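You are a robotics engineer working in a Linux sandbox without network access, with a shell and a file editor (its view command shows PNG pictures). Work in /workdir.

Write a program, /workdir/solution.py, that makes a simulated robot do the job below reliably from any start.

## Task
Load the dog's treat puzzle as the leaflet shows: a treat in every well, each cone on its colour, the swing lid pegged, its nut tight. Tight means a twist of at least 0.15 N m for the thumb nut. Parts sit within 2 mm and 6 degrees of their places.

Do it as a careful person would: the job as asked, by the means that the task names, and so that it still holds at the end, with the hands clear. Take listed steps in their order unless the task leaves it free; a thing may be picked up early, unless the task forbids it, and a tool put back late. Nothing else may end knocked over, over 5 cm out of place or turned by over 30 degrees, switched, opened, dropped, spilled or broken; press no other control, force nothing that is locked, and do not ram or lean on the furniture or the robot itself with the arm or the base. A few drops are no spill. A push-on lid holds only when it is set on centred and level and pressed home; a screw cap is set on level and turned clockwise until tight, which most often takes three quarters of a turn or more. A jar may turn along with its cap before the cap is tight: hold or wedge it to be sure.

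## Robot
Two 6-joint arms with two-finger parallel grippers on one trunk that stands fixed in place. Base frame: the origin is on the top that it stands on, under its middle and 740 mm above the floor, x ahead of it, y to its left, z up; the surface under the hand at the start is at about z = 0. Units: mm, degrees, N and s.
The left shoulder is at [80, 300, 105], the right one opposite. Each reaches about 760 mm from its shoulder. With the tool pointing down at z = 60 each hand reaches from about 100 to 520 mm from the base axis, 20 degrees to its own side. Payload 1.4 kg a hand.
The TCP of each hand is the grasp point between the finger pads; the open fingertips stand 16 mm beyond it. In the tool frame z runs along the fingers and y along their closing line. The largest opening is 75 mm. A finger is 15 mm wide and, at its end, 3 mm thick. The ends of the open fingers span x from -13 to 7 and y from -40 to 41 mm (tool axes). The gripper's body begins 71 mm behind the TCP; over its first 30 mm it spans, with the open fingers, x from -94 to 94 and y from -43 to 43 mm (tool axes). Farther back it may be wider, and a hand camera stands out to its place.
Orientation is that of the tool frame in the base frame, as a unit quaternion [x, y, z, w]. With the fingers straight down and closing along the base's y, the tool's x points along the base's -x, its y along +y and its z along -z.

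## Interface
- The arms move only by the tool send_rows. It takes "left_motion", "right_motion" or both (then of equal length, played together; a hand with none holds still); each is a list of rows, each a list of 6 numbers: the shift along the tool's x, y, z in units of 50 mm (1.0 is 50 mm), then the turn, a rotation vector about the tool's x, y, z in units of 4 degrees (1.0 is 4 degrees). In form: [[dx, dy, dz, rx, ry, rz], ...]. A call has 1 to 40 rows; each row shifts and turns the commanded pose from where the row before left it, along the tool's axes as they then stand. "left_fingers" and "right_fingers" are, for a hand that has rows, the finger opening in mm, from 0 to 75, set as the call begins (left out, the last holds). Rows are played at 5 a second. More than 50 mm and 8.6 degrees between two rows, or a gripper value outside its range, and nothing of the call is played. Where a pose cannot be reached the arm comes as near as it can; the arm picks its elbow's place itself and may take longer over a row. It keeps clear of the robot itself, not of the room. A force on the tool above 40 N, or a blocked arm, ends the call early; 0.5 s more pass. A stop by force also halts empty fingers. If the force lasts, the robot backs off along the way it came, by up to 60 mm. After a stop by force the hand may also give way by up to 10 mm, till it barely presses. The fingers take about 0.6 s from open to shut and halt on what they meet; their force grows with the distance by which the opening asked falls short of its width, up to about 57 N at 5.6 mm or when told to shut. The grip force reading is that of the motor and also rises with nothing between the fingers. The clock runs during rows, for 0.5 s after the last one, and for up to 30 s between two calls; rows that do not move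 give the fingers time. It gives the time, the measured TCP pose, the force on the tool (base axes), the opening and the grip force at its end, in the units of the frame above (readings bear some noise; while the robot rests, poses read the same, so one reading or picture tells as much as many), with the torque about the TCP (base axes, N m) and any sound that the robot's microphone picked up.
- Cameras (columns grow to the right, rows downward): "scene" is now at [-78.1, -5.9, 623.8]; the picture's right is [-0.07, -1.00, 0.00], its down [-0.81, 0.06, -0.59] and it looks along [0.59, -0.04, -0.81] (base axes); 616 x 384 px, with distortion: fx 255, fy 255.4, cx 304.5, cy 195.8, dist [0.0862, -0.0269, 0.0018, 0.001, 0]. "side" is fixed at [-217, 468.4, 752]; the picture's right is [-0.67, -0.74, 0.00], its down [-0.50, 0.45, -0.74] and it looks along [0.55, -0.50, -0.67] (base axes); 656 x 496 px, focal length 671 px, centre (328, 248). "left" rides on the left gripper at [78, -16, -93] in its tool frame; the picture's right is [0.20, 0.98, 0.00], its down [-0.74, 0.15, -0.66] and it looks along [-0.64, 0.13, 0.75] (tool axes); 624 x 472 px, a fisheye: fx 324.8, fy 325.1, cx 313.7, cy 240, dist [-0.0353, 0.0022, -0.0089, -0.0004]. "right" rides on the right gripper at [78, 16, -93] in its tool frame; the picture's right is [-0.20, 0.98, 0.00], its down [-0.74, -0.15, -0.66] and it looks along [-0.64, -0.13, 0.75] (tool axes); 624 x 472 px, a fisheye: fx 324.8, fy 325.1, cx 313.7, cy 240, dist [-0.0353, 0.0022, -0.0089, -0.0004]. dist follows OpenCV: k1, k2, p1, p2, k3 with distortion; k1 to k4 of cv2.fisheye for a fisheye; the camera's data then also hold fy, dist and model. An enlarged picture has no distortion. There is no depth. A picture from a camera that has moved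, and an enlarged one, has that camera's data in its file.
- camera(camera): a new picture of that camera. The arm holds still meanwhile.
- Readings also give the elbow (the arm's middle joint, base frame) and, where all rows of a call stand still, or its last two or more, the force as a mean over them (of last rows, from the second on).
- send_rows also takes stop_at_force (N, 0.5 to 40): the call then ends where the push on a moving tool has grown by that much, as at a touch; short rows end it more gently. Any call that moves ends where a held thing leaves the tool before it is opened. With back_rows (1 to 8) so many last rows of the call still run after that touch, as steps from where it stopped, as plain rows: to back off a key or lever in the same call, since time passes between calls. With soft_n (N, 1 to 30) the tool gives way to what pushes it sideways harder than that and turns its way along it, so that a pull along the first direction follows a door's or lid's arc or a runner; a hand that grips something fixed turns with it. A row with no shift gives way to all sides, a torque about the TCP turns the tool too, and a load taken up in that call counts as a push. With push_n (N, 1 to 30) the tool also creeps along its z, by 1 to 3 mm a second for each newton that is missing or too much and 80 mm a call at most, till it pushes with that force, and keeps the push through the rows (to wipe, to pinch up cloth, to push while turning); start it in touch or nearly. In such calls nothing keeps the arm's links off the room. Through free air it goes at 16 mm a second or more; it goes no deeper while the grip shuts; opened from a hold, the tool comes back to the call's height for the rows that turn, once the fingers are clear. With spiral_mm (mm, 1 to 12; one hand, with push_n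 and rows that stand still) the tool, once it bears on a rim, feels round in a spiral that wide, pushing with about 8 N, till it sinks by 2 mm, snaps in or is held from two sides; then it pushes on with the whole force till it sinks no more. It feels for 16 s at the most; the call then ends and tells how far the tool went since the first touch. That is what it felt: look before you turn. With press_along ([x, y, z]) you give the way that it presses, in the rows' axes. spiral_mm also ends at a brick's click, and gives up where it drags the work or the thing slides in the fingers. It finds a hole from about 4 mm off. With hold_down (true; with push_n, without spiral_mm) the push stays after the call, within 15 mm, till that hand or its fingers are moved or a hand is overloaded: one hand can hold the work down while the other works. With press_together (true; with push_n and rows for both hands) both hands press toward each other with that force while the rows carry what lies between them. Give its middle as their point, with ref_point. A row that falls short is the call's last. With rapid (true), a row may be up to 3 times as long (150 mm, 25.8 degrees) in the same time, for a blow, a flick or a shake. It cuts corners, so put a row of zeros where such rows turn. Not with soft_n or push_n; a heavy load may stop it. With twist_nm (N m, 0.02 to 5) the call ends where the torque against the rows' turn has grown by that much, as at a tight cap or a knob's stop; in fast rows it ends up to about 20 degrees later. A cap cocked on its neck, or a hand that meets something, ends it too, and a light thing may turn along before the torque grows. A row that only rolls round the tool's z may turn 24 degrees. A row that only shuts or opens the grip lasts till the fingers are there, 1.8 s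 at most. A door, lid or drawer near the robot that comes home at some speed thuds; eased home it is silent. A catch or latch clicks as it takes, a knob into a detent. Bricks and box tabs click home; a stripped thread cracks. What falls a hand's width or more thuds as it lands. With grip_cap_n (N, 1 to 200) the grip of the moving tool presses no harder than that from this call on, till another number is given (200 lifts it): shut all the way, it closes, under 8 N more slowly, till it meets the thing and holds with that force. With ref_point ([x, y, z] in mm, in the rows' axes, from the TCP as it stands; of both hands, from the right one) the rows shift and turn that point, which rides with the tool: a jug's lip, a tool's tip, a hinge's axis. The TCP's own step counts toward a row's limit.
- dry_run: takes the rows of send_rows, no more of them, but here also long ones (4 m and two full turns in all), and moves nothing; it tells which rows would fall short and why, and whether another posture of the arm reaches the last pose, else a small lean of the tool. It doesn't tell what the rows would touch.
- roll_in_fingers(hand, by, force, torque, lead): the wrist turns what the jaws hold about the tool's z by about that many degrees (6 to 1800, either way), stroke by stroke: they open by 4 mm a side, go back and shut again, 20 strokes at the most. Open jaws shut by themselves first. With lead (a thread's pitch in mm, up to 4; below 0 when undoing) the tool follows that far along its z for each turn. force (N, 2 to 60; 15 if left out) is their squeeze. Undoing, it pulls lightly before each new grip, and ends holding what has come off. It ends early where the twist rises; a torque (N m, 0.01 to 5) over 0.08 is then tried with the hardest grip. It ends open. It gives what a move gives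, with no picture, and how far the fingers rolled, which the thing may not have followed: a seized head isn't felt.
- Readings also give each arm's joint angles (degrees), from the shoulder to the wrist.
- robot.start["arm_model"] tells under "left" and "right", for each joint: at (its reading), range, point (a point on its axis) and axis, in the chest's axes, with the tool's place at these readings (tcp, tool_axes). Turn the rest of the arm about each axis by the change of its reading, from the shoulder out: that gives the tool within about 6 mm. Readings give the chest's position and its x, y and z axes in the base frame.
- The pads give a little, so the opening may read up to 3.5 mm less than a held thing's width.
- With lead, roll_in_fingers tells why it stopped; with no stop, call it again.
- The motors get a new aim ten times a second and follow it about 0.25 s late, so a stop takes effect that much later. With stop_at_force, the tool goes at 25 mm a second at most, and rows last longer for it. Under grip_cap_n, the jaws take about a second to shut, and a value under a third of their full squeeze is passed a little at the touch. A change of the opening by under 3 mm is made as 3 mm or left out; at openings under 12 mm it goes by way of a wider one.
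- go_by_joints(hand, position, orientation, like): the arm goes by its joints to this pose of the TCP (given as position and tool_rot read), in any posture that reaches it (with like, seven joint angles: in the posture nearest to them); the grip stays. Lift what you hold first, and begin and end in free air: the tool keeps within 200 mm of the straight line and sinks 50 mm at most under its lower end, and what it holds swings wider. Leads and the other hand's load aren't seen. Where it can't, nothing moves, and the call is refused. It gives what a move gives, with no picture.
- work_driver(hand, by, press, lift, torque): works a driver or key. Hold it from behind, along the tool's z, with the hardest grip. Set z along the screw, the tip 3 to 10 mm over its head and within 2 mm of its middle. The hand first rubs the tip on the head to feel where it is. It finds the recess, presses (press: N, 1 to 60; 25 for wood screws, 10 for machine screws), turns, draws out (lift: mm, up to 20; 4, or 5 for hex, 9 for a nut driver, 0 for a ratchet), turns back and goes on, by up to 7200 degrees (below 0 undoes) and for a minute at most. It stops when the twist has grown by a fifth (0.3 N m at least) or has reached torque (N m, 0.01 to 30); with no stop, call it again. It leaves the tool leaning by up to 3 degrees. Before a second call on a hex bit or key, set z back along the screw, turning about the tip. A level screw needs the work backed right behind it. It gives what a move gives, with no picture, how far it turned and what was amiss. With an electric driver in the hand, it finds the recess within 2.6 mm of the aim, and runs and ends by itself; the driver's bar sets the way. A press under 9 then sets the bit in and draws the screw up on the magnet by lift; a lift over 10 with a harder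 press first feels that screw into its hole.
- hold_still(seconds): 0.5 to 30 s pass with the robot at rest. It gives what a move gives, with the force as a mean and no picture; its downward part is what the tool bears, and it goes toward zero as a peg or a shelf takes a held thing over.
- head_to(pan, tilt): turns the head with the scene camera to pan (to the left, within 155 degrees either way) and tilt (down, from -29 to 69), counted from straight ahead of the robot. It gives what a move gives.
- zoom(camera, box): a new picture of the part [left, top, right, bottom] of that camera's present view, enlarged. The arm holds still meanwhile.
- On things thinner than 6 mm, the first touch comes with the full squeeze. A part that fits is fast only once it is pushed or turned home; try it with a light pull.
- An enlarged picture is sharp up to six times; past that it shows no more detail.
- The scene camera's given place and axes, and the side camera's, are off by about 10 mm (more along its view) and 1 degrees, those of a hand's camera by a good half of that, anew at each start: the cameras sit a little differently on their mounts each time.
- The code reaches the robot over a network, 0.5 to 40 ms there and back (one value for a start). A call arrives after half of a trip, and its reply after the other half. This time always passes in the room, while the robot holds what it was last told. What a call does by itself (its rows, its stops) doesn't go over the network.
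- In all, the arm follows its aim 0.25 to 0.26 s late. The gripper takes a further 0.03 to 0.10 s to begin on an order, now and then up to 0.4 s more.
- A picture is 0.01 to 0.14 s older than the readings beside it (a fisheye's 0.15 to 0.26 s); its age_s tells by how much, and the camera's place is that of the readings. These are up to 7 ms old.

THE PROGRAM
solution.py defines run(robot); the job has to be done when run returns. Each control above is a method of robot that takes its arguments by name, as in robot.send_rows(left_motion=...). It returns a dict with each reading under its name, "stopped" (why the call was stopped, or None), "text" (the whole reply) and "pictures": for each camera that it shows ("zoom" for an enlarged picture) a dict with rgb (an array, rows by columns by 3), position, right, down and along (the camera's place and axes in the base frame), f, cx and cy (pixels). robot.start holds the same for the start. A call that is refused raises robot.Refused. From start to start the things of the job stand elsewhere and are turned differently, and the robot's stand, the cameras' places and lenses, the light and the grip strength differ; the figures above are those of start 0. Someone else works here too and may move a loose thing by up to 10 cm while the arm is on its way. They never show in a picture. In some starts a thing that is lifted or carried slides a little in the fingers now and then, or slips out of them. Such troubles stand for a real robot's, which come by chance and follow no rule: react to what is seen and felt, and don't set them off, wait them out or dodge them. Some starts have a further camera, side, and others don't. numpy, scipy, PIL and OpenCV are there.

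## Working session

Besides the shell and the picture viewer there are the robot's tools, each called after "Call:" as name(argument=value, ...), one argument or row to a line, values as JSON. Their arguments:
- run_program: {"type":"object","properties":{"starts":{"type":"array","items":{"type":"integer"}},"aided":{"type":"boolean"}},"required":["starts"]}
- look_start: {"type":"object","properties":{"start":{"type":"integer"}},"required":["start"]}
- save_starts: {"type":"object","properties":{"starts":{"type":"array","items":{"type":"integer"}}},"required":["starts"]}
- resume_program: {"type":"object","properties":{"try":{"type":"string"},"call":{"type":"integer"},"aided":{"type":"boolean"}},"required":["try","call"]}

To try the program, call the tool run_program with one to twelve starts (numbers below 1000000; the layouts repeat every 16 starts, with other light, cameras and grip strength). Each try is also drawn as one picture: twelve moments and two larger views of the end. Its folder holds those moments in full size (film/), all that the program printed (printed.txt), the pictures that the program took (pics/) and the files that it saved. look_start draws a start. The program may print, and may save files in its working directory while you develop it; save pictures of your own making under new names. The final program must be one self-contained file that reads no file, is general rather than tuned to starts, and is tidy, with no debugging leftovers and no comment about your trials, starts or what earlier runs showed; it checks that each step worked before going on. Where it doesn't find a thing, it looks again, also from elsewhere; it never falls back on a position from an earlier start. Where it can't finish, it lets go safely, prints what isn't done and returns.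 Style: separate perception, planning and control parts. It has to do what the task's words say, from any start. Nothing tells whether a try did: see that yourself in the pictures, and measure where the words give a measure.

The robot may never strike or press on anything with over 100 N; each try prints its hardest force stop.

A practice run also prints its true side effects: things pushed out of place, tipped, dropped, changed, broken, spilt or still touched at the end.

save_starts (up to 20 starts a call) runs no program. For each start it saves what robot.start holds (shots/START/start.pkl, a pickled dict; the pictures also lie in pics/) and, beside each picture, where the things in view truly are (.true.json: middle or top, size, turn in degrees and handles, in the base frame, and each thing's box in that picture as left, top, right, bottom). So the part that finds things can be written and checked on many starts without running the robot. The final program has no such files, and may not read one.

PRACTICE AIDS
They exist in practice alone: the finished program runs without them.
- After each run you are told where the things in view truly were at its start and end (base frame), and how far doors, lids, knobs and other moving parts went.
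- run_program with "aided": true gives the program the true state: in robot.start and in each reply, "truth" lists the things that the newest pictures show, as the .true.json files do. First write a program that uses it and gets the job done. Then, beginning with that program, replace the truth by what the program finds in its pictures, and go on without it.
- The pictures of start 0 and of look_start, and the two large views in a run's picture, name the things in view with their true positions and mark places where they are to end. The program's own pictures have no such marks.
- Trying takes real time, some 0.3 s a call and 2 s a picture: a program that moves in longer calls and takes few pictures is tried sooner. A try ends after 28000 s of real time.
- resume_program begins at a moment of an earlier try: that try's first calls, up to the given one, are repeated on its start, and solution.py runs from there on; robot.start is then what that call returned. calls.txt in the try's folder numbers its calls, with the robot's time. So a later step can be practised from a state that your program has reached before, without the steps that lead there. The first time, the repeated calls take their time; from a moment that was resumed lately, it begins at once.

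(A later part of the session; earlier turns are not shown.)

```bash
cd /workdir; ls; wc -l prog/*.py; cat build.sh; cat prog/a_geometry.py
```

```text
build.sh
dev.py
devtail.py
ed.py
exp
montage.py
pics
prog
prog_v1
prog_v2
prog_v3
prog_v4
prog_v5
prog_v6
runs
shapes.py
shots
solution.py
src
start0
tmp
trace.txt
  128 prog/a_geometry.py
  151 prog/b_puzzle.py
  457 prog/c_perception.py
  490 prog/d_planning.py
  311 prog/e_control.py
  164 prog/f_lookout.py
  278 prog/g_job.py
 1979 total
#!/bin/sh
# build.sh [final] | build.sh [experiment.py or -] [checkpoint]
cd /workdir; cat prog/[a-z]_*.py > solution.py
if [ "$1" != final ]; then
  cat devtail.py >> solution.py
  [ -f "$1" ] && cat "$1" >> solution.py
  [ -n "$2" ] && python3 -c "import sys,zlib,base64; print('_RESUME =', base64.b64encode(zlib.compress(open('$2','rb').read())))" >> solution.py
fi
(cd tmp; PYTHONPATH=..:$PYTHONPATH python3 -B -c "import solution") && wc -l solution.py
"""Loads the dog's treat puzzle: treats, swing lid, pegs, spacer, thumb nut and cones, in the leaflet's order."""
from contextlib import suppress
from dataclasses import dataclass, field, replace
from functools import partial
from itertools import pairwise, product

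import cv2
import numpy as np
from scipy.ndimage import gaussian_filter1d
from scipy.spatial.transform import Rotation

# ======================================================================================================================
# Geometry. Poses are 4 x 4 matrices; lengths are in mm and angles in degrees.
# ======================================================================================================================

UP = np.array([0.0, 0.0, 1.0])


def turn(vector):
    """The pose, or stack of poses, that turns about the origin by a rotation vector."""
    vector = np.asarray(vector, float)
    out = np.tile(np.eye(4), vector.shape[:-1] + (1, 1))
    matrices = Rotation.from_rotvec(vector.reshape(-1, 3), degrees=True).as_matrix()
    out[..., :3, :3] = matrices.reshape(vector.shape[:-1] + (3, 3))
    return out


def about(axis, angle):
    return turn(np.multiply.outer(angle, np.eye(3)["xyz".index(axis)]))


def shift(*vector):
    vector = np.asarray(vector[0] if len(vector) == 1 else vector, float)
    out = np.tile(np.eye(4), vector.shape[:-1] + (1, 1))
    out[..., :3, 3] = vector
    return out


def pose_of(axes, position):
    out = shift(position)
    out[:3, :3] = Rotation.from_matrix(np.asarray(axes, float).T).as_matrix()
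    return out


def nudge(six):
    return shift(six[:3]) @ turn(six[3:6])


def moved(pose, six):
    """The pose shifted, and turned about its own origin, along the axes that it is given in."""
    out = turn(six[3:6]) @ pose
    out[:3, 3] = pose[:3, 3] + six[:3]
    return out


def rotation_of(pose):
    return Rotation.from_matrix(pose[..., :3, :3]).as_rotvec(degrees=True)


def gap(target, pose):
    """The six numbers with which moved() takes the pose to the target."""
    return np.r_[target[:3, 3] - pose[:3, 3], rotation_of(target[:3, :3] @ pose[:3, :3].T)]


def between(first, last, count):
    return np.array([moved(first, gap(last, first) * k / count) for k in range(1, count + 1)])


def inv(pose):
    return np.linalg.inv(pose)


def apply(pose, points):
    return np.asarray(points, float) @ np.swapaxes(pose[..., :3, :3], -1, -2) + (
        pose[:3, 3] if pose.ndim == 2 else pose[..., None, :3, 3])


def yaw_of(pose):
    return np.degrees(np.arctan2(pose[1, 0], pose[0, 0]))


def lean_of(pose):
    return np.degrees(np.arccos(np.clip(pose[2, 2], -1, 1)))


def norm(vectors):
    return np.linalg.norm(vectors, axis=-1)


def unit(vectors):
    return vectors / (norm(vectors)[..., None] + 1e-12)


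def apart(point, other):
    """The distance between two points as seen from above."""
    return norm((point - other)[:2])


def distance_to(points, start, end):
    """From a line segment."""
    along = np.clip(np.sum((points - start) * (end - start), -1) / norm(end - start) ** 2, 0, 1)
    return norm(points - start - along[..., None] * (end - start))


def in_rectangle(points, pose, size):
    return np.all(abs(apply(inv(pose), points)[..., :2]) < np.divide(size, 2), -1)


def wrap(angle, period=360):
    return (angle + period / 2) % period - period / 2


def ramp(x, zero, one):
    return np.clip((x - zero) / (one - zero), 0, 1)


def solve(residuals, spread, scale=None, start=0.0, rounds=5):
    """Least squares, each unknown expected within its spread of zero; residuals far beyond scale are ignored."""
    prior = np.diag(1 / np.asarray(spread, float) ** 2)
    x = np.zeros(len(prior)) + start
    for _ in range(rounds):
        r = residuals(x)
        jacobian = np.stack([(residuals(x + step) - r) / 1e-3 for step in 1e-3 * np.eye(len(x))], 1)
        weight = np.ones(len(r)) if scale is None else 1 / (scale * (1 + (r / scale) ** 2)) ** 2
        x -= np.linalg.solve(jacobian.T @ (jacobian * weight[:, None]) + prior, jacobian.T @ (weight * r) + prior @ x)
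    return x, residuals(x)
```

```bash
cd /workdir; cat prog/b_puzzle.py; cat prog/d_planning.py
```

```text
# ======================================================================================================================
# The puzzle. A part's origin is the middle of its foot; the board's is the middle of its top.
# ======================================================================================================================

BOARD_SIZE, BOARD_TOP = (244.0, 156.0), 32.0
RINGS = {"red": (-75.0, -40.0), "yellow": (0.0, -40.0), "green": (75.0, -40.0)}
WELLS = (*RINGS.values(), (-48.0, 36.0), (48.0, 36.0))
WELL_RADIUS, WELL_DEPTH = 17.3, 22.5
STUD, STUD_HEIGHT = (0.0, 36.0), 33.0
THREAD_START, THREAD_PITCH = 30.0, 1.5
LID_SIZE = (220.0, 45.0)
PEG_HOLES = ((-90.0, 36.0), (90.0, 36.0))
PEG_SHANK, CONE_SPIGOT = 24.0, 7.5
TRAY_SIZE, TRAY_FLOOR, TRAY_RIM = (260.0, 240.0), 4.0, 12.0
LEAFLET_WIDTH = 400.0


def lathed(profile, sides=48, phase=0.0):
    angles = (np.arange(sides) + phase) * 2 * np.pi / sides
    return np.vstack([np.c_[r * np.cos(angles), r * np.sin(angles), np.full(sides, z)] for r, z in profile])


def slab(length, width, corner, profile):
    """A rounded rectangle; the profile gives the inset at each height."""
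    points = lathed([(corner - inset, z) for inset, z in profile], phase=0.5)
    points += np.sign(points) * [length / 2 - corner, width / 2 - corner, 0]
    return np.vstack([points, *(points[::3] * [share, 1, 1] for share in (0.2, 0.6))])


@dataclass(frozen=True, eq=False)
class Kind:
    name: str
    colour: str
    solids: tuple           # corners of its convex pieces, the body first
    circles: tuple = ()     # (x, y, z, radius, what lies inside) on its flat top; below 0: what lies outside
    height: float = 0.0
    width: float = 0.0      # between the fingers
    waist: float = 0.0      # height of the middle of the band that the fingers hold
    grip: float = 0.0       # height of the fingertips when they come from above
    squeeze: float = 25.0   # N
    period: float = 0.0     # turn after which it offers the fingers the same faces; 0 if it is round
    rests: tuple = (0,)     # leans at which it can come to rest

    @property
    def points(self):
        return np.vstack(self.solids)

    @property
    def body(self):
        """The kind without the shank or spigot that is out of sight when it stands in a hole."""
        return self if self.period else replace(self, solids=self.solids[:1])

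    def resting(self, lean):
        """Its pose at a lean, with its middle over the origin of the floor."""
        pose = about("y", lean) @ shift(0, 0, -self.height / 2)
        return shift(0, 0, -apply(pose, self.points)[:, 2].min()) @ pose


BOARD = Kind("board", "blue", (slab(*BOARD_SIZE, 24.5, [(2, -30), (0.2, -28.2), (0.2, -1.8), (2, 0)]),), (
    *((x, y, 0, radius, colour) for colour, (x, y) in RINGS.items() for radius in (27.46, -23.25)),
    *((x, y, 0, WELL_RADIUS, "hole") for x, y in WELLS),
    *((x, y, 0, 6.4, "hole") for x, y in PEG_HOLES)))
TREAT = Kind("treat", "brown", (lathed([(11.2, 0), (12.47, 2), (12.47, 13), (11.2, 15)]),),
             height=15, width=25, waist=7.5, grip=4.5, squeeze=5, rests=(0, 90))
LID = Kind("swing lid", "orange", (slab(*LID_SIZE, 11.5, [(0.5, 0), (0, 0.5), (0, 10.5), (0.5, 11)]),),
           ((-90, 0, 11, 7.0, "hole"), (0, 0, 11, 5.6, "hole"), (90, 0, 11, 7.0, "hole")),
           height=11, width=45, waist=5.5, grip=2.5, squeeze=35, period=180)
PEG = Kind("peg", "purple",
           (lathed([(11, PEG_SHANK), (11, 37.7), (8, 42)]), lathed([(4.5, 0), (5.9, 2), (5.9, PEG_SHANK)])),
           height=42, width=22, waist=31, grip=26, rests=(0, 90))
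SPACER = Kind("spacer", "black", (lathed([(16, 0), (16, 10)]),), height=10, width=32, waist=5, grip=2.5, rests=(0, 90))
NUT = Kind("thumb nut", "teal",
           (lathed([(20, 6), (20, 16)], 8, 0.5), lathed([(18.4, 16), (16, 21)], 8, 0.5), lathed([(12, 0), (12, 6)])),
           height=21, width=39.5, waist=11, grip=4, squeeze=45, period=45, rests=(0, 90, 180))
CONES = {colour: Kind(colour + " cone", colour,
                      (lathed([(22, CONE_SPIGOT), (21.6, 23), (19.5, 37.7), (12, 39.2), (4, 40)]),
                       lathed([(15, 0), (16.5, 1.5), (16.5, CONE_SPIGOT)])),
                      height=40, width=43, waist=19, grip=12, rests=(0, 90, 180)) for colour in RINGS}
PARTS = (TREAT, LID, PEG, SPACER, NUT, *CONES.values())


def levelled(board):
    return shift(*board[:2, 3], BOARD_TOP) @ about("z", yaw_of(board))


def aligned(kind, pose, like):
    """The same pose of a part, turned within its symmetry to be nearest to another."""
    turned = inv(pose) @ like
    angle = np.degrees(np.arctan2(turned[1, 0] - turned[0, 1], turned[0, 0] + turned[1, 1]))
    return pose @ about("z", angle - wrap(angle, kind.period) if kind.period else angle)


@dataclass(eq=False)
class Thing:
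    kind: Kind
    pose: np.ndarray
    doubt: float = 0.0      # counts against taking it

    @property
    def middle(self):
        return apply(self.pose, UP * self.kind.height / 2)

    @property
    def points(self):
        return apply(self.pose, self.kind.points)

    def kin(self, others, within):
        """Those of the others that are of its kind and near it."""
        return [other for other in others if other.kind is self.kind and apart(other.middle, self.middle) < within]


@dataclass(eq=False)
class Place:
    """Where a part belongs, in the frame of the board."""
    kind: Kind
    xy: tuple
    seat: float         # height of the part's foot when it is home
    entry: float        # and where it may first touch on its way there
    leeway: float       # by which it may be off the middle as it goes in
    thread: float = 0.0     # by which it has then to be screwed down
    filled: bool = False

    @property
    def done(self):
        return self.filled and not self.thread

    @property
    def release(self):
        """The height at which the fingers let go. They don't fit into a well, so a treat falls the last bit."""
        return 0.0 if self.kind is TREAT else self.seat

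    def pose(self, board, z=None):
        return board @ shift(*self.xy, self.seat if z is None else z)

    def holds(self, pose, board):
        """Whether a part seen at this pose is home."""
        miss = gap(pose, self.pose(board))
        return norm(miss[:2]) < 3 and (self.kind is not LID or abs(miss[5]) < 5)


def leaflet_steps():
    """The places to be filled, step by step as the leaflet shows them."""
    lid, spacer = LID.height, LID.height + SPACER.height
    return [[Place(TREAT, xy, -WELL_DEPTH, -TREAT.grip, 0.7) for xy in WELLS],
            [Place(LID, STUD, 0, STUD_HEIGHT, 0.6)],
            [Place(PEG, xy, lid - PEG_SHANK, lid, 0.9) for xy in PEG_HOLES],
            [Place(SPACER, STUD, lid, STUD_HEIGHT, 0.6)],
            [Place(NUT, STUD, THREAD_START, STUD_HEIGHT, 0.6, thread=THREAD_START - spacer)],
            [Place(CONES[colour], xy, -CONE_SPIGOT, 0, 0.9) for colour, xy in RINGS.items()]]


# ======================================================================================================================
# Planning
# ======================================================================================================================

DOWN = about("y", 180.0)
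FINGERTIP = 16.0        # beyond the TCP
BITE, NIBBLE = 6.0, -3.0    # by which the fingertips reach past a part's axis: as a rule, and at the least
WIDEST = 75.0           # opening of the fingers
JAW_PLAY = 5.0          # on each side of a part that is to be taken
SLANT = 12.0            # by which the fingers may tip a part as they shut
TRAVEL_HEIGHT = 92.0    # of the lowest point of the hand and its load
JOINT_MARGIN = 8.0
STRAIGHT_ELBOW = 20.0   # below this angle the arm is all but stretched out
NEAR_FOOT = 130.0       # within this radius of its foot, an arm's camera doesn't see what lies under the raised hand
SIGHTINGS = 7           # looks at the board that calibrate an arm
NUT_PLAY = 7.0          # on each side of the nut while the hand turns back
STROKE_STEP = 5         # between the poses of a stroke
RELAY_COST = 2.0        # of setting a part down on its way
TILTS = np.arange(-180, 180, 5)
# Points of the left hand, each with the distance that the robot keeps between it and the axis of its own shoulder
HAND_BULK = np.array([[77, -19, -109, 54], [-7, 46, -60, 54], [-7, -46, -60, 54],
                      [-49, 21, -86, 80], [-49, -21, -86, 80]])
# Sections of a finger: the distance from its tip, its back and front along the tool's x, and its thickness
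FINGER = ((0, -4.5, 4.5, 2.5), (8, -8, 6, 4), (20, -13, 7, 7), (36, -16, 10, 16), (55, -20, 14, 27), (87, -24, 20, 30))


class Kinematics:
    """One arm: a swivel, three pitch joints, a wrist yaw and a roll, with the errors that calibration has found."""

    def __init__(self, start, side):
        model, chest = start["arm_model"][side], np.array(start["chest position"])
        real = [i for i, axis in enumerate(model["axis"]) if any(axis)]
        self.zero = np.array(model["at"])[real]
        self.limits = np.array(model["range"])[real]
        self.limits[2, 0] = STRAIGHT_ELBOW
        self.points = np.array(model["point"])[real] + chest
        self.axes = unit(np.array(model["axis"])[real])
        self.tool = pose_of(model["tool_axes"], model["tcp"] + chest)
        self.base = self.points[0] * [1, 1, 0]
        self.outward = np.sign(self.base[1])
        square = np.r_[0, self.zero[1:4], 90, 0]
        square[3] += rotation_of(DOWN @ inv(self.forward(square)))[1]
        links = self._links(square)
        self.points = np.array([apply(link, point) for link, point in zip(links, self.points)])
        self.axes = np.array([link[:3, :3] @ axis for link, axis in zip(links, self.axes)])
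        self.tool, self.zero = links[-1] @ self.tool, square
        self.offsets, self.stand, self.camera_slip = np.zeros(6), np.eye(4), np.eye(4)

    def _links(self, joints):
        links, pose = [], np.eye(4)
        for point, axis, angle in zip(self.points, self.axes, np.moveaxis(joints - self.zero, -1, 0)):
            pose = pose @ shift(point) @ turn(np.multiply.outer(angle, axis)) @ shift(-point)
            links.append(pose)
        return links

    def forward(self, joints):
        """The tool's pose as the robot reads it."""
        return self._links(joints)[-1] @ self.tool

    def inverse(self, poses):
        """Elbow-up joint angles for poses as the robot reads them; out of reach, the elbow is past its limit."""
        wrist = np.r_[self.points[5, :2], self.points[4, 2]]
        motion = poses.reshape(-1, 4, 4) @ inv(self.tool)
        at = apply(motion, wrist[None])[:, 0] - self.base
        swivel = np.degrees(np.arctan2(at[:, 1], at[:, 0]))
        pitch, yaw, roll = Rotation.from_matrix((about("z", -swivel) @ motion)[:, :3, :3]).as_euler("YXZ", True).T
        shoulder, elbow, knuckle, centre = (np.vstack([self.points[1:4], wrist]) - self.base) @ [1, 0, -1j]
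        upper, fore = elbow - shoulder, knuckle - elbow
        span = norm(at[:, :2]) - 1j * at[:, 2] - (centre - knuckle) * np.exp(1j * np.radians(pitch)) - shoulder
        bend = np.arccos(np.clip((abs(span) ** 2 - abs(upper) ** 2 - abs(fore) ** 2) / (2 * abs(upper * fore)), -1, 1))
        bend -= np.angle(fore / upper)
        lift = np.angle(span / (upper + fore * np.exp(1j * bend)))
        lift, bend = np.degrees(lift), np.degrees(bend)
        turns = np.stack([swivel, lift, bend, pitch - lift - bend, yaw, roll], 1)
        return (self.zero + turns * np.sign(self.axes.sum(1))).reshape(poses.shape[:-2] + (6,))

    def pose(self, joints):
        """Where the tool truly is."""
        return self.stand @ self.forward(joints + self.offsets)

    def joints(self, poses):
        return self.inverse(inv(self.stand) @ poses) - self.offsets

    def camera(self, joints, reported):
        return self.pose(joints) @ inv(self.forward(joints)) @ reported @ self.camera_slip

    def margin(self, joints):
        return np.minimum(joints - self.limits[:, 0], self.limits[:, 1] - joints).min(-1) - JOINT_MARGIN

    def body_room(self, joints):
        """The room between the hand and the arm's own shoulder and upper arm."""
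        links = self._links(joints)
        bulk = apply(links[-1] @ self.tool, HAND_BULK[:, :3] * [1, self.outward, 1])
        shoulder = distance_to(apply(inv(links[0]), bulk), self.base + [33, 0, 0], self.base + [35, 0, 124])
        upper_arm = distance_to(apply(inv(links[1]), bulk), self.points[1], self.points[2]) - 8
        return (np.minimum(shoulder, upper_arm) - HAND_BULK[:, 3]).min(-1)

    def trespass(self, points):
        """From 0 to 1, how much the other arm or the head's mast is in the way to each point."""
        flat = points * [1, 1, 0]
        other_arm, mast = norm(flat - self.base * [1, -1, 1]), distance_to(0 * UP, self.base, flat)
        return np.maximum(ramp(other_arm, 190, 110), ramp(mast, 90, 70))

    def radius(self, point):
        return apart(point, self.base)

    def bearing(self, poses):
        offset = poses[..., :3, 3] - self.base
        return np.degrees(np.arctan2(offset[..., 1], offset[..., 0]))

    def polar(self, bearing, radius, z, heading=0.0, tilt=0.0):
        """Tool poses around the arm's foot; a positive tilt points the fingers away from it."""
        return (shift(self.base + UP * z) @ about("z", bearing) @ shift(radius, 0, 0)
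                @ about("z", heading) @ about("y", -tilt) @ DOWN)

    def calibrate(self, sightings, tip_rays):
        """Fits the errors to (joints, reported camera, board in the camera's frame) and to the rays of the fingertips.

        Returns the board's pose and the misfit, which is about 1 when all is well."""
        joints, reported, boards = (np.array(column) for column in zip(*sightings))
        first = levelled(reported[0] @ boards[0])
        mount = inv(self.forward(joints[0])) @ reported[0]
        noise = np.outer(norm(boards[:, :3, 3]) / 200, [0.4, 0.4, 0.4, 0.12, 0.12, 0.12])

        def adopt(x):
            self.offsets, self.camera_slip = x[:6], nudge(x[6:12])
            self.stand = shift(self.base + UP * x[12]) @ turn([x[13], x[14], 0]) @ shift(-self.base)
            return first @ nudge([x[15], x[16], 0, 0, 0, x[17]])

        def misses(x):
            error = inv(adopt(x)) @ self.camera(joints, reported) @ boards
            tips = [[4 + x[18], side * (39.3 + x[19]), FINGERTIP] for side in (-1, 1)]
            off_rays = np.cross(apply(inv(mount @ self.camera_slip), tips), tip_rays)
            return np.r_[(np.c_[error[:, :3, 3], rotation_of(error)] / noise).ravel(), off_rays.ravel() / 0.2]

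        x, left = solve(misses, [2] * 6 + [5, 5, 9] + [0.7] * 3 + [4, 1, 1, 50, 50, 10, 0.5, 0.4])
        return adopt(x), np.sqrt(np.mean(left ** 2))


# ---------------------------------------------------------------------------------------------------------- obstacles

def finger(side, opening):
    """Corners of one finger in the tool's frame."""
    return np.array([[x, side * (opening / 2 + y), FINGERTIP - up] for up, back, front, thick in FINGER
< truncated lines 296-376 >
...elf.loose if other not in known] + [thing]

    def remove(self, thing):
        """Notes that a thing has been taken. A peg that stood upright leaves its socket behind."""
        self.loose.remove(thing)
        self.letdowns = [(side, other) for side, other in self.letdowns if other is not thing]
        if thing.kind is PEG and lean_of(thing.pose) < 30:
            self.holders.append(thing.middle)

    def distrust(self, side, thing):
        """What counts against taking a thing: a poor likeness, and every attempt at it that has failed."""
        failures = [4 if who == side else 2 for who, other in self.letdowns if thing.kin([other], 20)]
        return 2 * thing.doubt ** 2 * (1 + len(failures)) + sum(failures)

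    def walls(self):
        """What the hand cannot pass over: the head's mast and the leaning leaflet."""
        leaflet = [block(self.leaflet @ shift(150 + 0.42 * z, 0, 0), (300, LEAFLET_WIDTH + 30), z + 30)
                   for z in range(0, 270, 30)]
        return [post([0, 0, 0], 28, 900), *leaflet]

    def blocks(self, without=None):
        """All that stands on the table."""
        out = [*self.walls(), post([0, 0, 0], 48, 60), *(post(holder, 12, 18) for holder in self.holders),
               block(self.board, BOARD_SIZE, BOARD_TOP, 24),
               post(apply(self.board, [*STUD, 0]), 5, BOARD_TOP + STUD_HEIGHT)]
        for foot in self.feet:
            out += [post(foot, 42, 150), block(shift(foot - [8, 0, 0]), (70, 205), 5)]
        length, width = TRAY_SIZE
        for tray in self.trays:
            out.append(block(tray, TRAY_SIZE, TRAY_FLOOR - 2))
            for side in (-1, 1):
                out.append(block(tray @ shift(side * (length / 2 - 2), 0, 0), (4, width), TRAY_RIM))
                out.append(block(tray @ shift(0, side * (width / 2 - 2), 0), (length, 4), TRAY_RIM))
        others = [thing for thing in self.loose if thing is not without and thing.doubt < 1.5]
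        return out + [block_around(thing) for thing in others + self.placed(self.board)]


# ------------------------------------------------------------------------------------------------------------- grasps

def headings(kind):
    return about("z", np.arange(0, 360, kind.period or 15))


def grasps(kind, bite=BITE, slant=0.0):
    """Tool poses in the part's frame, by tilt about the closing line and by heading."""
    tilt = np.radians(TILTS)
    height = kind.waist + (kind.grip - kind.waist) * np.cos(tilt) + 3 * np.sin(2 * abs(tilt))
    tips = np.c_[-bite * np.sin(tilt), 0 * tilt, height + kind.width / 4 * abs(np.radians(slant))]
    tilted = shift(tips) @ about("x", slant) @ about("y", TILTS) @ DOWN @ shift(0, 0, -FINGERTIP)
    return headings(kind)[None] @ tilted[:, None]


def rate(arm, tools, opening, blocks, rise):
    """A cost for each tool pose, from which the hand must also be able to rise straight; infinite if it won't do."""
    cost = np.full(tools.shape[:-2], np.inf)
    usable = (tools[..., 2, 2] < -0.3) & (abs(tools[..., 2, 1]) < 0.35)
    if not usable.any():
        return cost
    poses = tools[usable]
    joints = arm.joints(poses)
    margin = np.minimum(arm.margin(joints), arm.margin(arm.joints(shift(0, 0, rise) @ poses)))
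    points, fingers = apply(poses, hand_points(opening)), 2 * len(finger(1, opening))
    near = [b for b in blocks if norm(poses[0, :2, 3] - b[:2]) < 300 + sum(b[3:6])]
    room = np.minimum(clearance(points[:, :fingers], near), clearance(points[:, fingers:], near) - 5)
    body_room = arm.body_room(joints)
    tilt = np.degrees(np.arccos(np.clip(-poses[:, 2, 2], -1, 1)))
    too_low = (points[..., 2].min(1) < 0) | (points[:, fingers:, 2].min(1) < 8)
    awkward = (tilt / 14) ** 2 + 0.5 * ramp(margin, 8, 0) ** 2 + 0.3 * (joints[:, 5] / 100) ** 2
    near_things = 1.5 * ramp(room, 8, 0) ** 2 + 3 * np.maximum(1 - room, 0)
    near_robot = 25 * arm.trespass(poses[:, :3, 3]) + 6 * ramp(body_room, 22, 0) + 8 * ramp(body_room, 5, -5)
    barred = (margin < 0) | (room < -4) | (body_room < -5) | too_low
    cost[usable] = np.where(barred, np.inf, awkward + near_things + near_robot)
    return cost


def rate_taking(arm, kind, pose, blocks):
    return rate(arm, pose @ grasps(kind), kind.width + 2 * JAW_PLAY, blocks, 20)


def ways_to_take(arm, table, thing):
    """Tool poses in the thing's frame and their costs. Near its foot the hand may reach less far, or slant away."""
    ways = list(product((BITE, NIBBLE), (0, -SLANT, SLANT))) if arm.radius(thing.middle) < NEAR_FOOT else [(BITE, 0)]
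    tools = np.array([grasps(thing.kind, *way) for way in ways])
    cost = rate(arm, thing.pose @ tools, thing.kind.width + 2 * JAW_PLAY, table.blocks(thing), 20)
    return tools, cost + np.array([0.4 * (BITE - bite) + 0.3 * abs(slant) for bite, slant in ways])[:, None, None]


def approach(thing, tool):
    """The pose, just clear of the thing, from which the fingers come in along their length."""
    return tool @ shift(0, 0, (thing.points[:, 2].max() + 10 - apply(tool, [0, 0, FINGERTIP])[2]) / tool[2, 2])


def rate_placing(arm, table, place, holds, without=None):
    """The same for tool poses in the part's frame at a place; it is good to have the rings in the camera's view."""
    tools = place.pose(table.board, place.release) @ holds
    cost = rate(arm, tools, place.kind.width + 6, table.blocks(without), place.entry - place.release + 8)
    rings = apply(inv(tools), apply(table.board, [[*xy, 0] for xy in RINGS.values()]))
    return cost + 0.25 * ramp(rings[..., 0], 30, 70).sum(-1)


def rate_setting_down(arm, table, kind, hold, spots):
    """Tool poses by spot and heading with their costs. If the fingers stick out below the part, it drops a little."""
    tools = np.array(spots)[:, None] @ headings(kind) @ inv(hold)
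    floors = np.array([table.level(spot[:3, 3]) for spot in spots])[:, None]
    drop = np.maximum(floors + 1 - apply(tools, hand_points(kind.width))[..., 2].min(-1), 0)
    tools[..., 2, 3] += drop
    cost = rate(arm, tools, kind.width + 2 * JAW_PLAY, table.blocks(), 22)
    return tools, cost + drop + 0.02 * np.arange(len(spots))[:, None]


def by_promise(tools, cost, count=40):
    """Indices of the usable tool poses, the cheapest first; each makes those like it less promising."""
    cost, turns = cost.copy(), tools[..., :3, :3].reshape(cost.shape + (9,))
    while count and np.isfinite(cost.min()):
        best, count = np.unravel_index(cost.argmin(), cost.shape), count - 1
        yield best
        cost += 3 * ramp(norm(turns - turns[best]), 0.7, 0)
        cost[best] = np.inf


def free_spots(table, kind, without=None):
    """Poses on the table where a part can be set down with room around it, those within reach of both arms first."""
    spots = []
    for lean in kind.rests:
        radius = max(kind.width, kind.height) / 2 + 18
        rim = np.vstack([lathed([(radius, 0), (radius / 2, 0)], 12) + [x, 0, TRAY_FLOOR + 2]
                         for x in (np.linspace(-88, 88, 5) if kind is LID else [0])])
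        grid = np.array([shift(x, y, 0) @ about("z", yaw) for x in range(110, 440, 30) for y in range(-330, 331, 30)
                         for yaw in (range(0, 180, 30) if kind is LID else [0])])
        grid = grid[clearance(apply(grid, rim), table.blocks(without)) > 0]
        grid = grid[np.argsort(np.max([norm(grid[:, :3, 3] - foot) for foot in table.feet], 0))[:12 if lean else 36]]
        spots += [shift(0, 0, table.level(spot[:3, 3])) @ spot @ about("z", yaw) @ kind.resting(lean)
                  for spot in grid for yaw in (range(0, 360, 45) if lean == 90 else [0])]
    return spots


@dataclass
class Move:
    """One arm takes a thing at one tilt and brings it to its place, or to a spot from where it can be taken better."""
    cost: float
    side: str = None
    thing: Thing = None
    place: Place = None
    onward: np.ndarray = None     # by tilt, the cost of setting it down
    spot: np.ndarray = None


def plan_relays(arms, table, side, thing, place, taking, placing):
    """The moves with which one arm sets a thing down on its way, costed with the best way on from there."""
    blocks = table.blocks(thing)
    for spot in free_spots(table, thing.kind, thing):
        if thing.kind is PEG and lean_of(spot) < 30:
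            continue
        there = {other: rate_taking(arm, thing.kind, spot, blocks).min(1) for other, arm in arms.items()}
        onward = min((there[other] + placing[other]).min() for other in arms)
        yield Move((taking + there[side]).min() + RELAY_COST + onward, side, thing, place, there[side], spot)


def plan_move(arms, table, places):
    """The best next move toward filling one of the places; None if no arm can do one."""
    moves, relay, relay_bound = [Move(np.inf)], None, np.inf
    things = [thing for thing in table.loose if any(thing.kind is place.kind for place in places)]
    takings = {(side, thing): ways_to_take(arm, table, thing)[1].min((0, 2)) + table.distrust(side, thing)
               for side, arm in arms.items() for thing in things}
    astray = [table.thing_at(place) for place in places]
    for (place, itself), thing in product(zip(places, astray), things):
        if thing.kind is place.kind and (thing is itself or itself is None and thing not in astray):
            placing = {side: rate_placing(arm, table, place, grasps(place.kind), thing).min(1)
                       for side, arm in arms.items()}
            for side in arms:
                taking = takings[side, thing]
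                moves.append(Move((taking + placing[side]).min(), side, thing, place, placing[side]))
                bound = taking.min() + np.min(list(placing.values())) + RELAY_COST
                if bound < relay_bound:
                    relay, relay_bound = (side, thing, place, taking, placing), bound
    if relay_bound < min(move.cost for move in moves):
        moves += plan_relays(arms, table, *relay)
    best = min(moves, key=lambda move: move.cost)
    return best if np.isfinite(best.cost) else None


def plan_stroke(arm, table, place, grasp, any_heading=False):
    """Tool poses in the nut's frame that turn it clockwise as far as can be, from the grasp or the best heading."""
    ring = about("z", -np.arange(0, 360, STROKE_STEP)) @ grasp
    usable = np.isfinite(rate(arm, place.pose(table.board) @ ring, NUT.width + 2 * NUT_PLAY, table.blocks(), 15))
    runs = np.cumprod([np.roll(usable, -first) for first in range(len(ring) if any_heading else 1)], 1).sum(1)
    return np.roll(ring, -runs.argmax(), 0)[:runs.max()]


def plan_tightening(arms, table, place):
    """The arm and the stroke with which the nut is best screwed down."""
    options = [(side, plan_stroke(arm, table, place, grasp, any_heading=True), abs(tilt))
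               for side, arm in arms.items() for tilt, grasp in zip(TILTS, grasps(NUT)[:, 0]) if abs(tilt) <= 40]
    return max(options, key=lambda option: len(option[1]) * (1 - option[2] / 60))[:2]


# -------------------------------------------------------------------------------------------------------------- paths

def eased(arm, poses, points=None):
    """The poses tilted and pushed outward as far as the arm needs; with points, raised till those can travel."""
    each, room = np.arange(len(poses)), 3 if points is None else 16
    for _ in range(2):
        frames = about("z", arm.bearing(poses))
        options = turn(-np.arange(0, 50, 1.5)[:, None, None] * frames[:, :3, 1]) @ poses
        options[..., :3, 3] = poses[:, :3, 3]
        if points is not None:
            options[..., 2, 3] += np.maximum(TRAVEL_HEIGHT - apply(options, points)[..., 2].min(-1), 0)
        poses = options[np.minimum(arm.margin(arm.joints(options)), -0.5).argmax(0), each]
        if arm.body_room(arm.joints(poses)).min() >= room:
            break
        options = shift(np.arange(0, 130, 4)[:, None, None] * frames[:, :3, 0]) @ poses
        poses = options[np.minimum(arm.body_room(arm.joints(options)), room).argmax(0), each]
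    return poses


def plan_crossing(arm, first, last, points, walls):
    """Joint angles from one raised pose to another; the hand is drawn in on the way if a wall is in between."""
    best = None, -np.inf
    needed = min(10, *clearance(apply(np.array([first, last]), points), walls)) - 2
    for radius in (None, 280, 168):
        drawn_in = [arm.polar(arm.bearing(end), radius, 125.0) for end in (first, last)] if radius else []
        stations = arm.joints(np.array([first, *drawn_in, last]))
        joints = np.vstack([np.linspace(a, b, 2 + int(abs(b - a).max() / 5))[1:] for a, b in pairwise(stations)])
        poses = eased(arm, arm.pose(joints), points)
        spare = clearance(apply(poses, points), walls).min() - needed
        if spare > best[1]:
            best = arm.joints(poses), spare
        if spare >= 0:
            break
    return best[0]


def plan_look(arm, point):
    """A tool pose from which the hand's camera looks steeply down on a point. Near the foot the wrist bends aside."""
    bearing = arm.bearing(shift(point))
    if arm.radius(point) < NEAR_FOOT:
        return arm.polar(np.clip(bearing, -105, 105), 160, 125.0, heading=-90.0 * arm.outward, tilt=-30.0)
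    return arm.polar(bearing, max(200, arm.radius(point) + 10), 135.0, tilt=-8.0)


def plan_search(arm):
    """Tool poses from which the hand's camera sees all around the arm, and what its foot hides from the head."""
    around = [arm.polar(bearing * arm.outward, 230, 170.0, tilt=-12.0) for bearing in range(-60, 121, 45)]
    return around + [plan_look(arm, arm.polar(bearing * arm.outward, 90, 0.0)[:3, 3]) for bearing in (110, 60, 10)]


def plan_sightings(arm, lens, mount, table):
    """Tool poses, as unlike each other as can be, from which the hand's camera sees the whole board."""
    poses = np.array([arm.polar(arm.bearing(table.board) + aside, radius, z, heading, tilt)
                      for aside in (-18, 0, 18) for radius in (200, 260, 320, 380, 430) for z in (105.0, 145.0)
                      for heading in (-75, -40, 0, 40, 75) for tilt in (-10, 5, 18)])
    joints = arm.joints(poses)
    poses = poses[(arm.margin(joints) > 0) & (arm.body_room(joints) > 20)
                  & (clearance(apply(poses, hand_points(WIDEST)), table.walls()) > 25)]
    wells = apply(table.board, [[*xy, 0] for xy in WELLS])
    shown = lens.inside(lens.pixels(apply(lens.pose @ inv(poses @ mount), wells)), 50).sum(1)
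    slant = unit(apply(poses, mount[None, :3, 3])[:, 0] - table.board[:3, 3])[:, 2]
    quality = shown + 8 * np.minimum(slant, 0.7)
    poses = poses[quality >= min(quality.max() - 0.6, np.sort(quality)[-5 * SIGHTINGS:][0])]
    joints = arm.joints(poses) * [2, 1, 1, 1, 2, 0.5]
    chosen = [norm(joints - joints.mean(0)).argmin()]
    while len(chosen) < SIGHTINGS:
        chosen.append(norm(joints[:, None] - joints[chosen]).min(1).argmax())
    return poses[sorted(chosen, key=lambda i: joints[i, 5])]
```

```bash
cd /workdir; sed -n 138,230p prog/d_planning.py
```

```text
# ---------------------------------------------------------------------------------------------------------- obstacles

def finger(side, opening):
    """Corners of one finger in the tool's frame."""
    return np.array([[x, side * (opening / 2 + y), FINGERTIP - up] for up, back, front, thick in FINGER
                     for x, share in ((back, 1), ((back + front) / 2, 0.9), (front, 0.5)) for y in (0, share * thick)])


def hand_points(opening):
    plate = [[x, y, -71] for x in (-94, -47, 0) for y in (-43, 0, 43)]
    camera = [[x, y, z] for x, z in ((50, -85), (94, -80), (94, -115)) for y in (-30, 0, 30)]
    wrist = [[x, y, z] for x, y in ((-90, 0), (-44, 42), (-44, -42)) for z in (-130, -200)]
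    return np.vstack([finger(-1, opening), finger(1, opening), plate, camera, wrist])


def block(pose, size, top, corner=0.0):
    """An upright prism with a rounded rectangle as its footprint."""
    return [*pose[:2, 3], np.radians(yaw_of(pose)), size[0] / 2 - corner, size[1] / 2 - corner, corner, top]


def post(point, radius, top):
    return block(shift(point), (2 * radius, 2 * radius), top, radius)


def block_around(thing):
    points = thing.points
    (x, y), size, yaw = cv2.minAreaRect(np.float32(points[:, :2]))
    corner = min(size) / 2 if lean_of(thing.pose) < 30 and thing.kind is not LID else 5
    return block(shift(x, y, 0) @ about("z", yaw), size, points[:, 2].max(), corner)


def clearance(points, blocks):
    """For each set of points, its least distance from the blocks; below 0 inside one."""
    least = np.full(points.shape[:-2], 50.0)
    for x, y, yaw, half_length, half_width, corner, top in blocks:
        local = (points[..., 0] - x + 1j * (points[..., 1] - y)) * np.exp(-1j * yaw)
        u, v = abs(local.real) - half_length, abs(local.imag) - half_width
        aside = np.hypot(np.maximum(u, 0), np.maximum(v, 0)) + np.minimum(np.maximum(u, v), 0) - corner
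        least = np.minimum(least, np.maximum(aside, points[..., 2] - top).min(-1))
    return least


@dataclass
class Table:
    """What is known of the things on the table."""
    places: list
    feet: list = field(default_factory=list)        # of the arms
    board: np.ndarray = None
    leaflet: np.ndarray = None
    trays: list = field(default_factory=list)
    loose: list = field(default_factory=list)
    holders: list = field(default_factory=list)     # the sockets in which the pegs stood
    letdowns: list = field(default_factory=list)    # (side, thing) where that arm could not take the thing

    def level(self, point):
        """The height of what lies under a point."""
        lids = [thing.pose for thing in self.placed(self.board) if thing.kind is LID]
        surfaces = [*((lid, LID_SIZE, BOARD_TOP + LID.height) for lid in lids), (self.board, BOARD_SIZE, BOARD_TOP),
                    *((tray, TRAY_SIZE, TRAY_FLOOR) for tray in self.trays)]
        return next((z for pose, size, z in surfaces if in_rectangle(point, pose, size)), 0.0)

    def placed(self, board):
        return [Thing(place.kind, place.pose(board)) for place in self.places if place.filled]

    def cargo(self):
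        """The solids that stand on the board, in its frame."""
        return [apply(thing.pose, solid) for thing in self.placed(np.eye(4)) if thing.kind is not TREAT
                for solid in thing.kind.body.solids]

    def thing_at(self, place):
        return next(iter(Thing(place.kind, place.pose(self.board)).kin(self.loose, 26)), None)

    def note(self, thing):
        """Adds a loose thing, unless it is printed on the leaflet, part of the robot, in its place or known better."""
        printed = apply(inv(self.leaflet), thing.middle)
        if printed[0] > 0 and abs(printed[1]) < LEAFLET_WIDTH / 2 + 0.4 * printed[0]:
            return
        if not -60 < thing.middle[0] < 600 or abs(thing.middle[1]) > 700:
            return
        if min(apart(thing.middle, foot) for foot in [*self.feet, 0 * UP]) < 62:
            return
        if thing.kin(self.placed(self.board), 26):
            return
        known = thing.kin(self.loose, 18)
        if all(thing.doubt < other.doubt for other in known):
            self.loose = [other for other in self.loose if other not in known] + [thing]

    def remove(self, thing):
        """Notes that a thing has been taken. A peg that stood upright leaves its socket behind."""
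        self.loose.remove(thing)
        self.letdowns = [(side, other) for side, other in self.letdowns if other is not thing]
```

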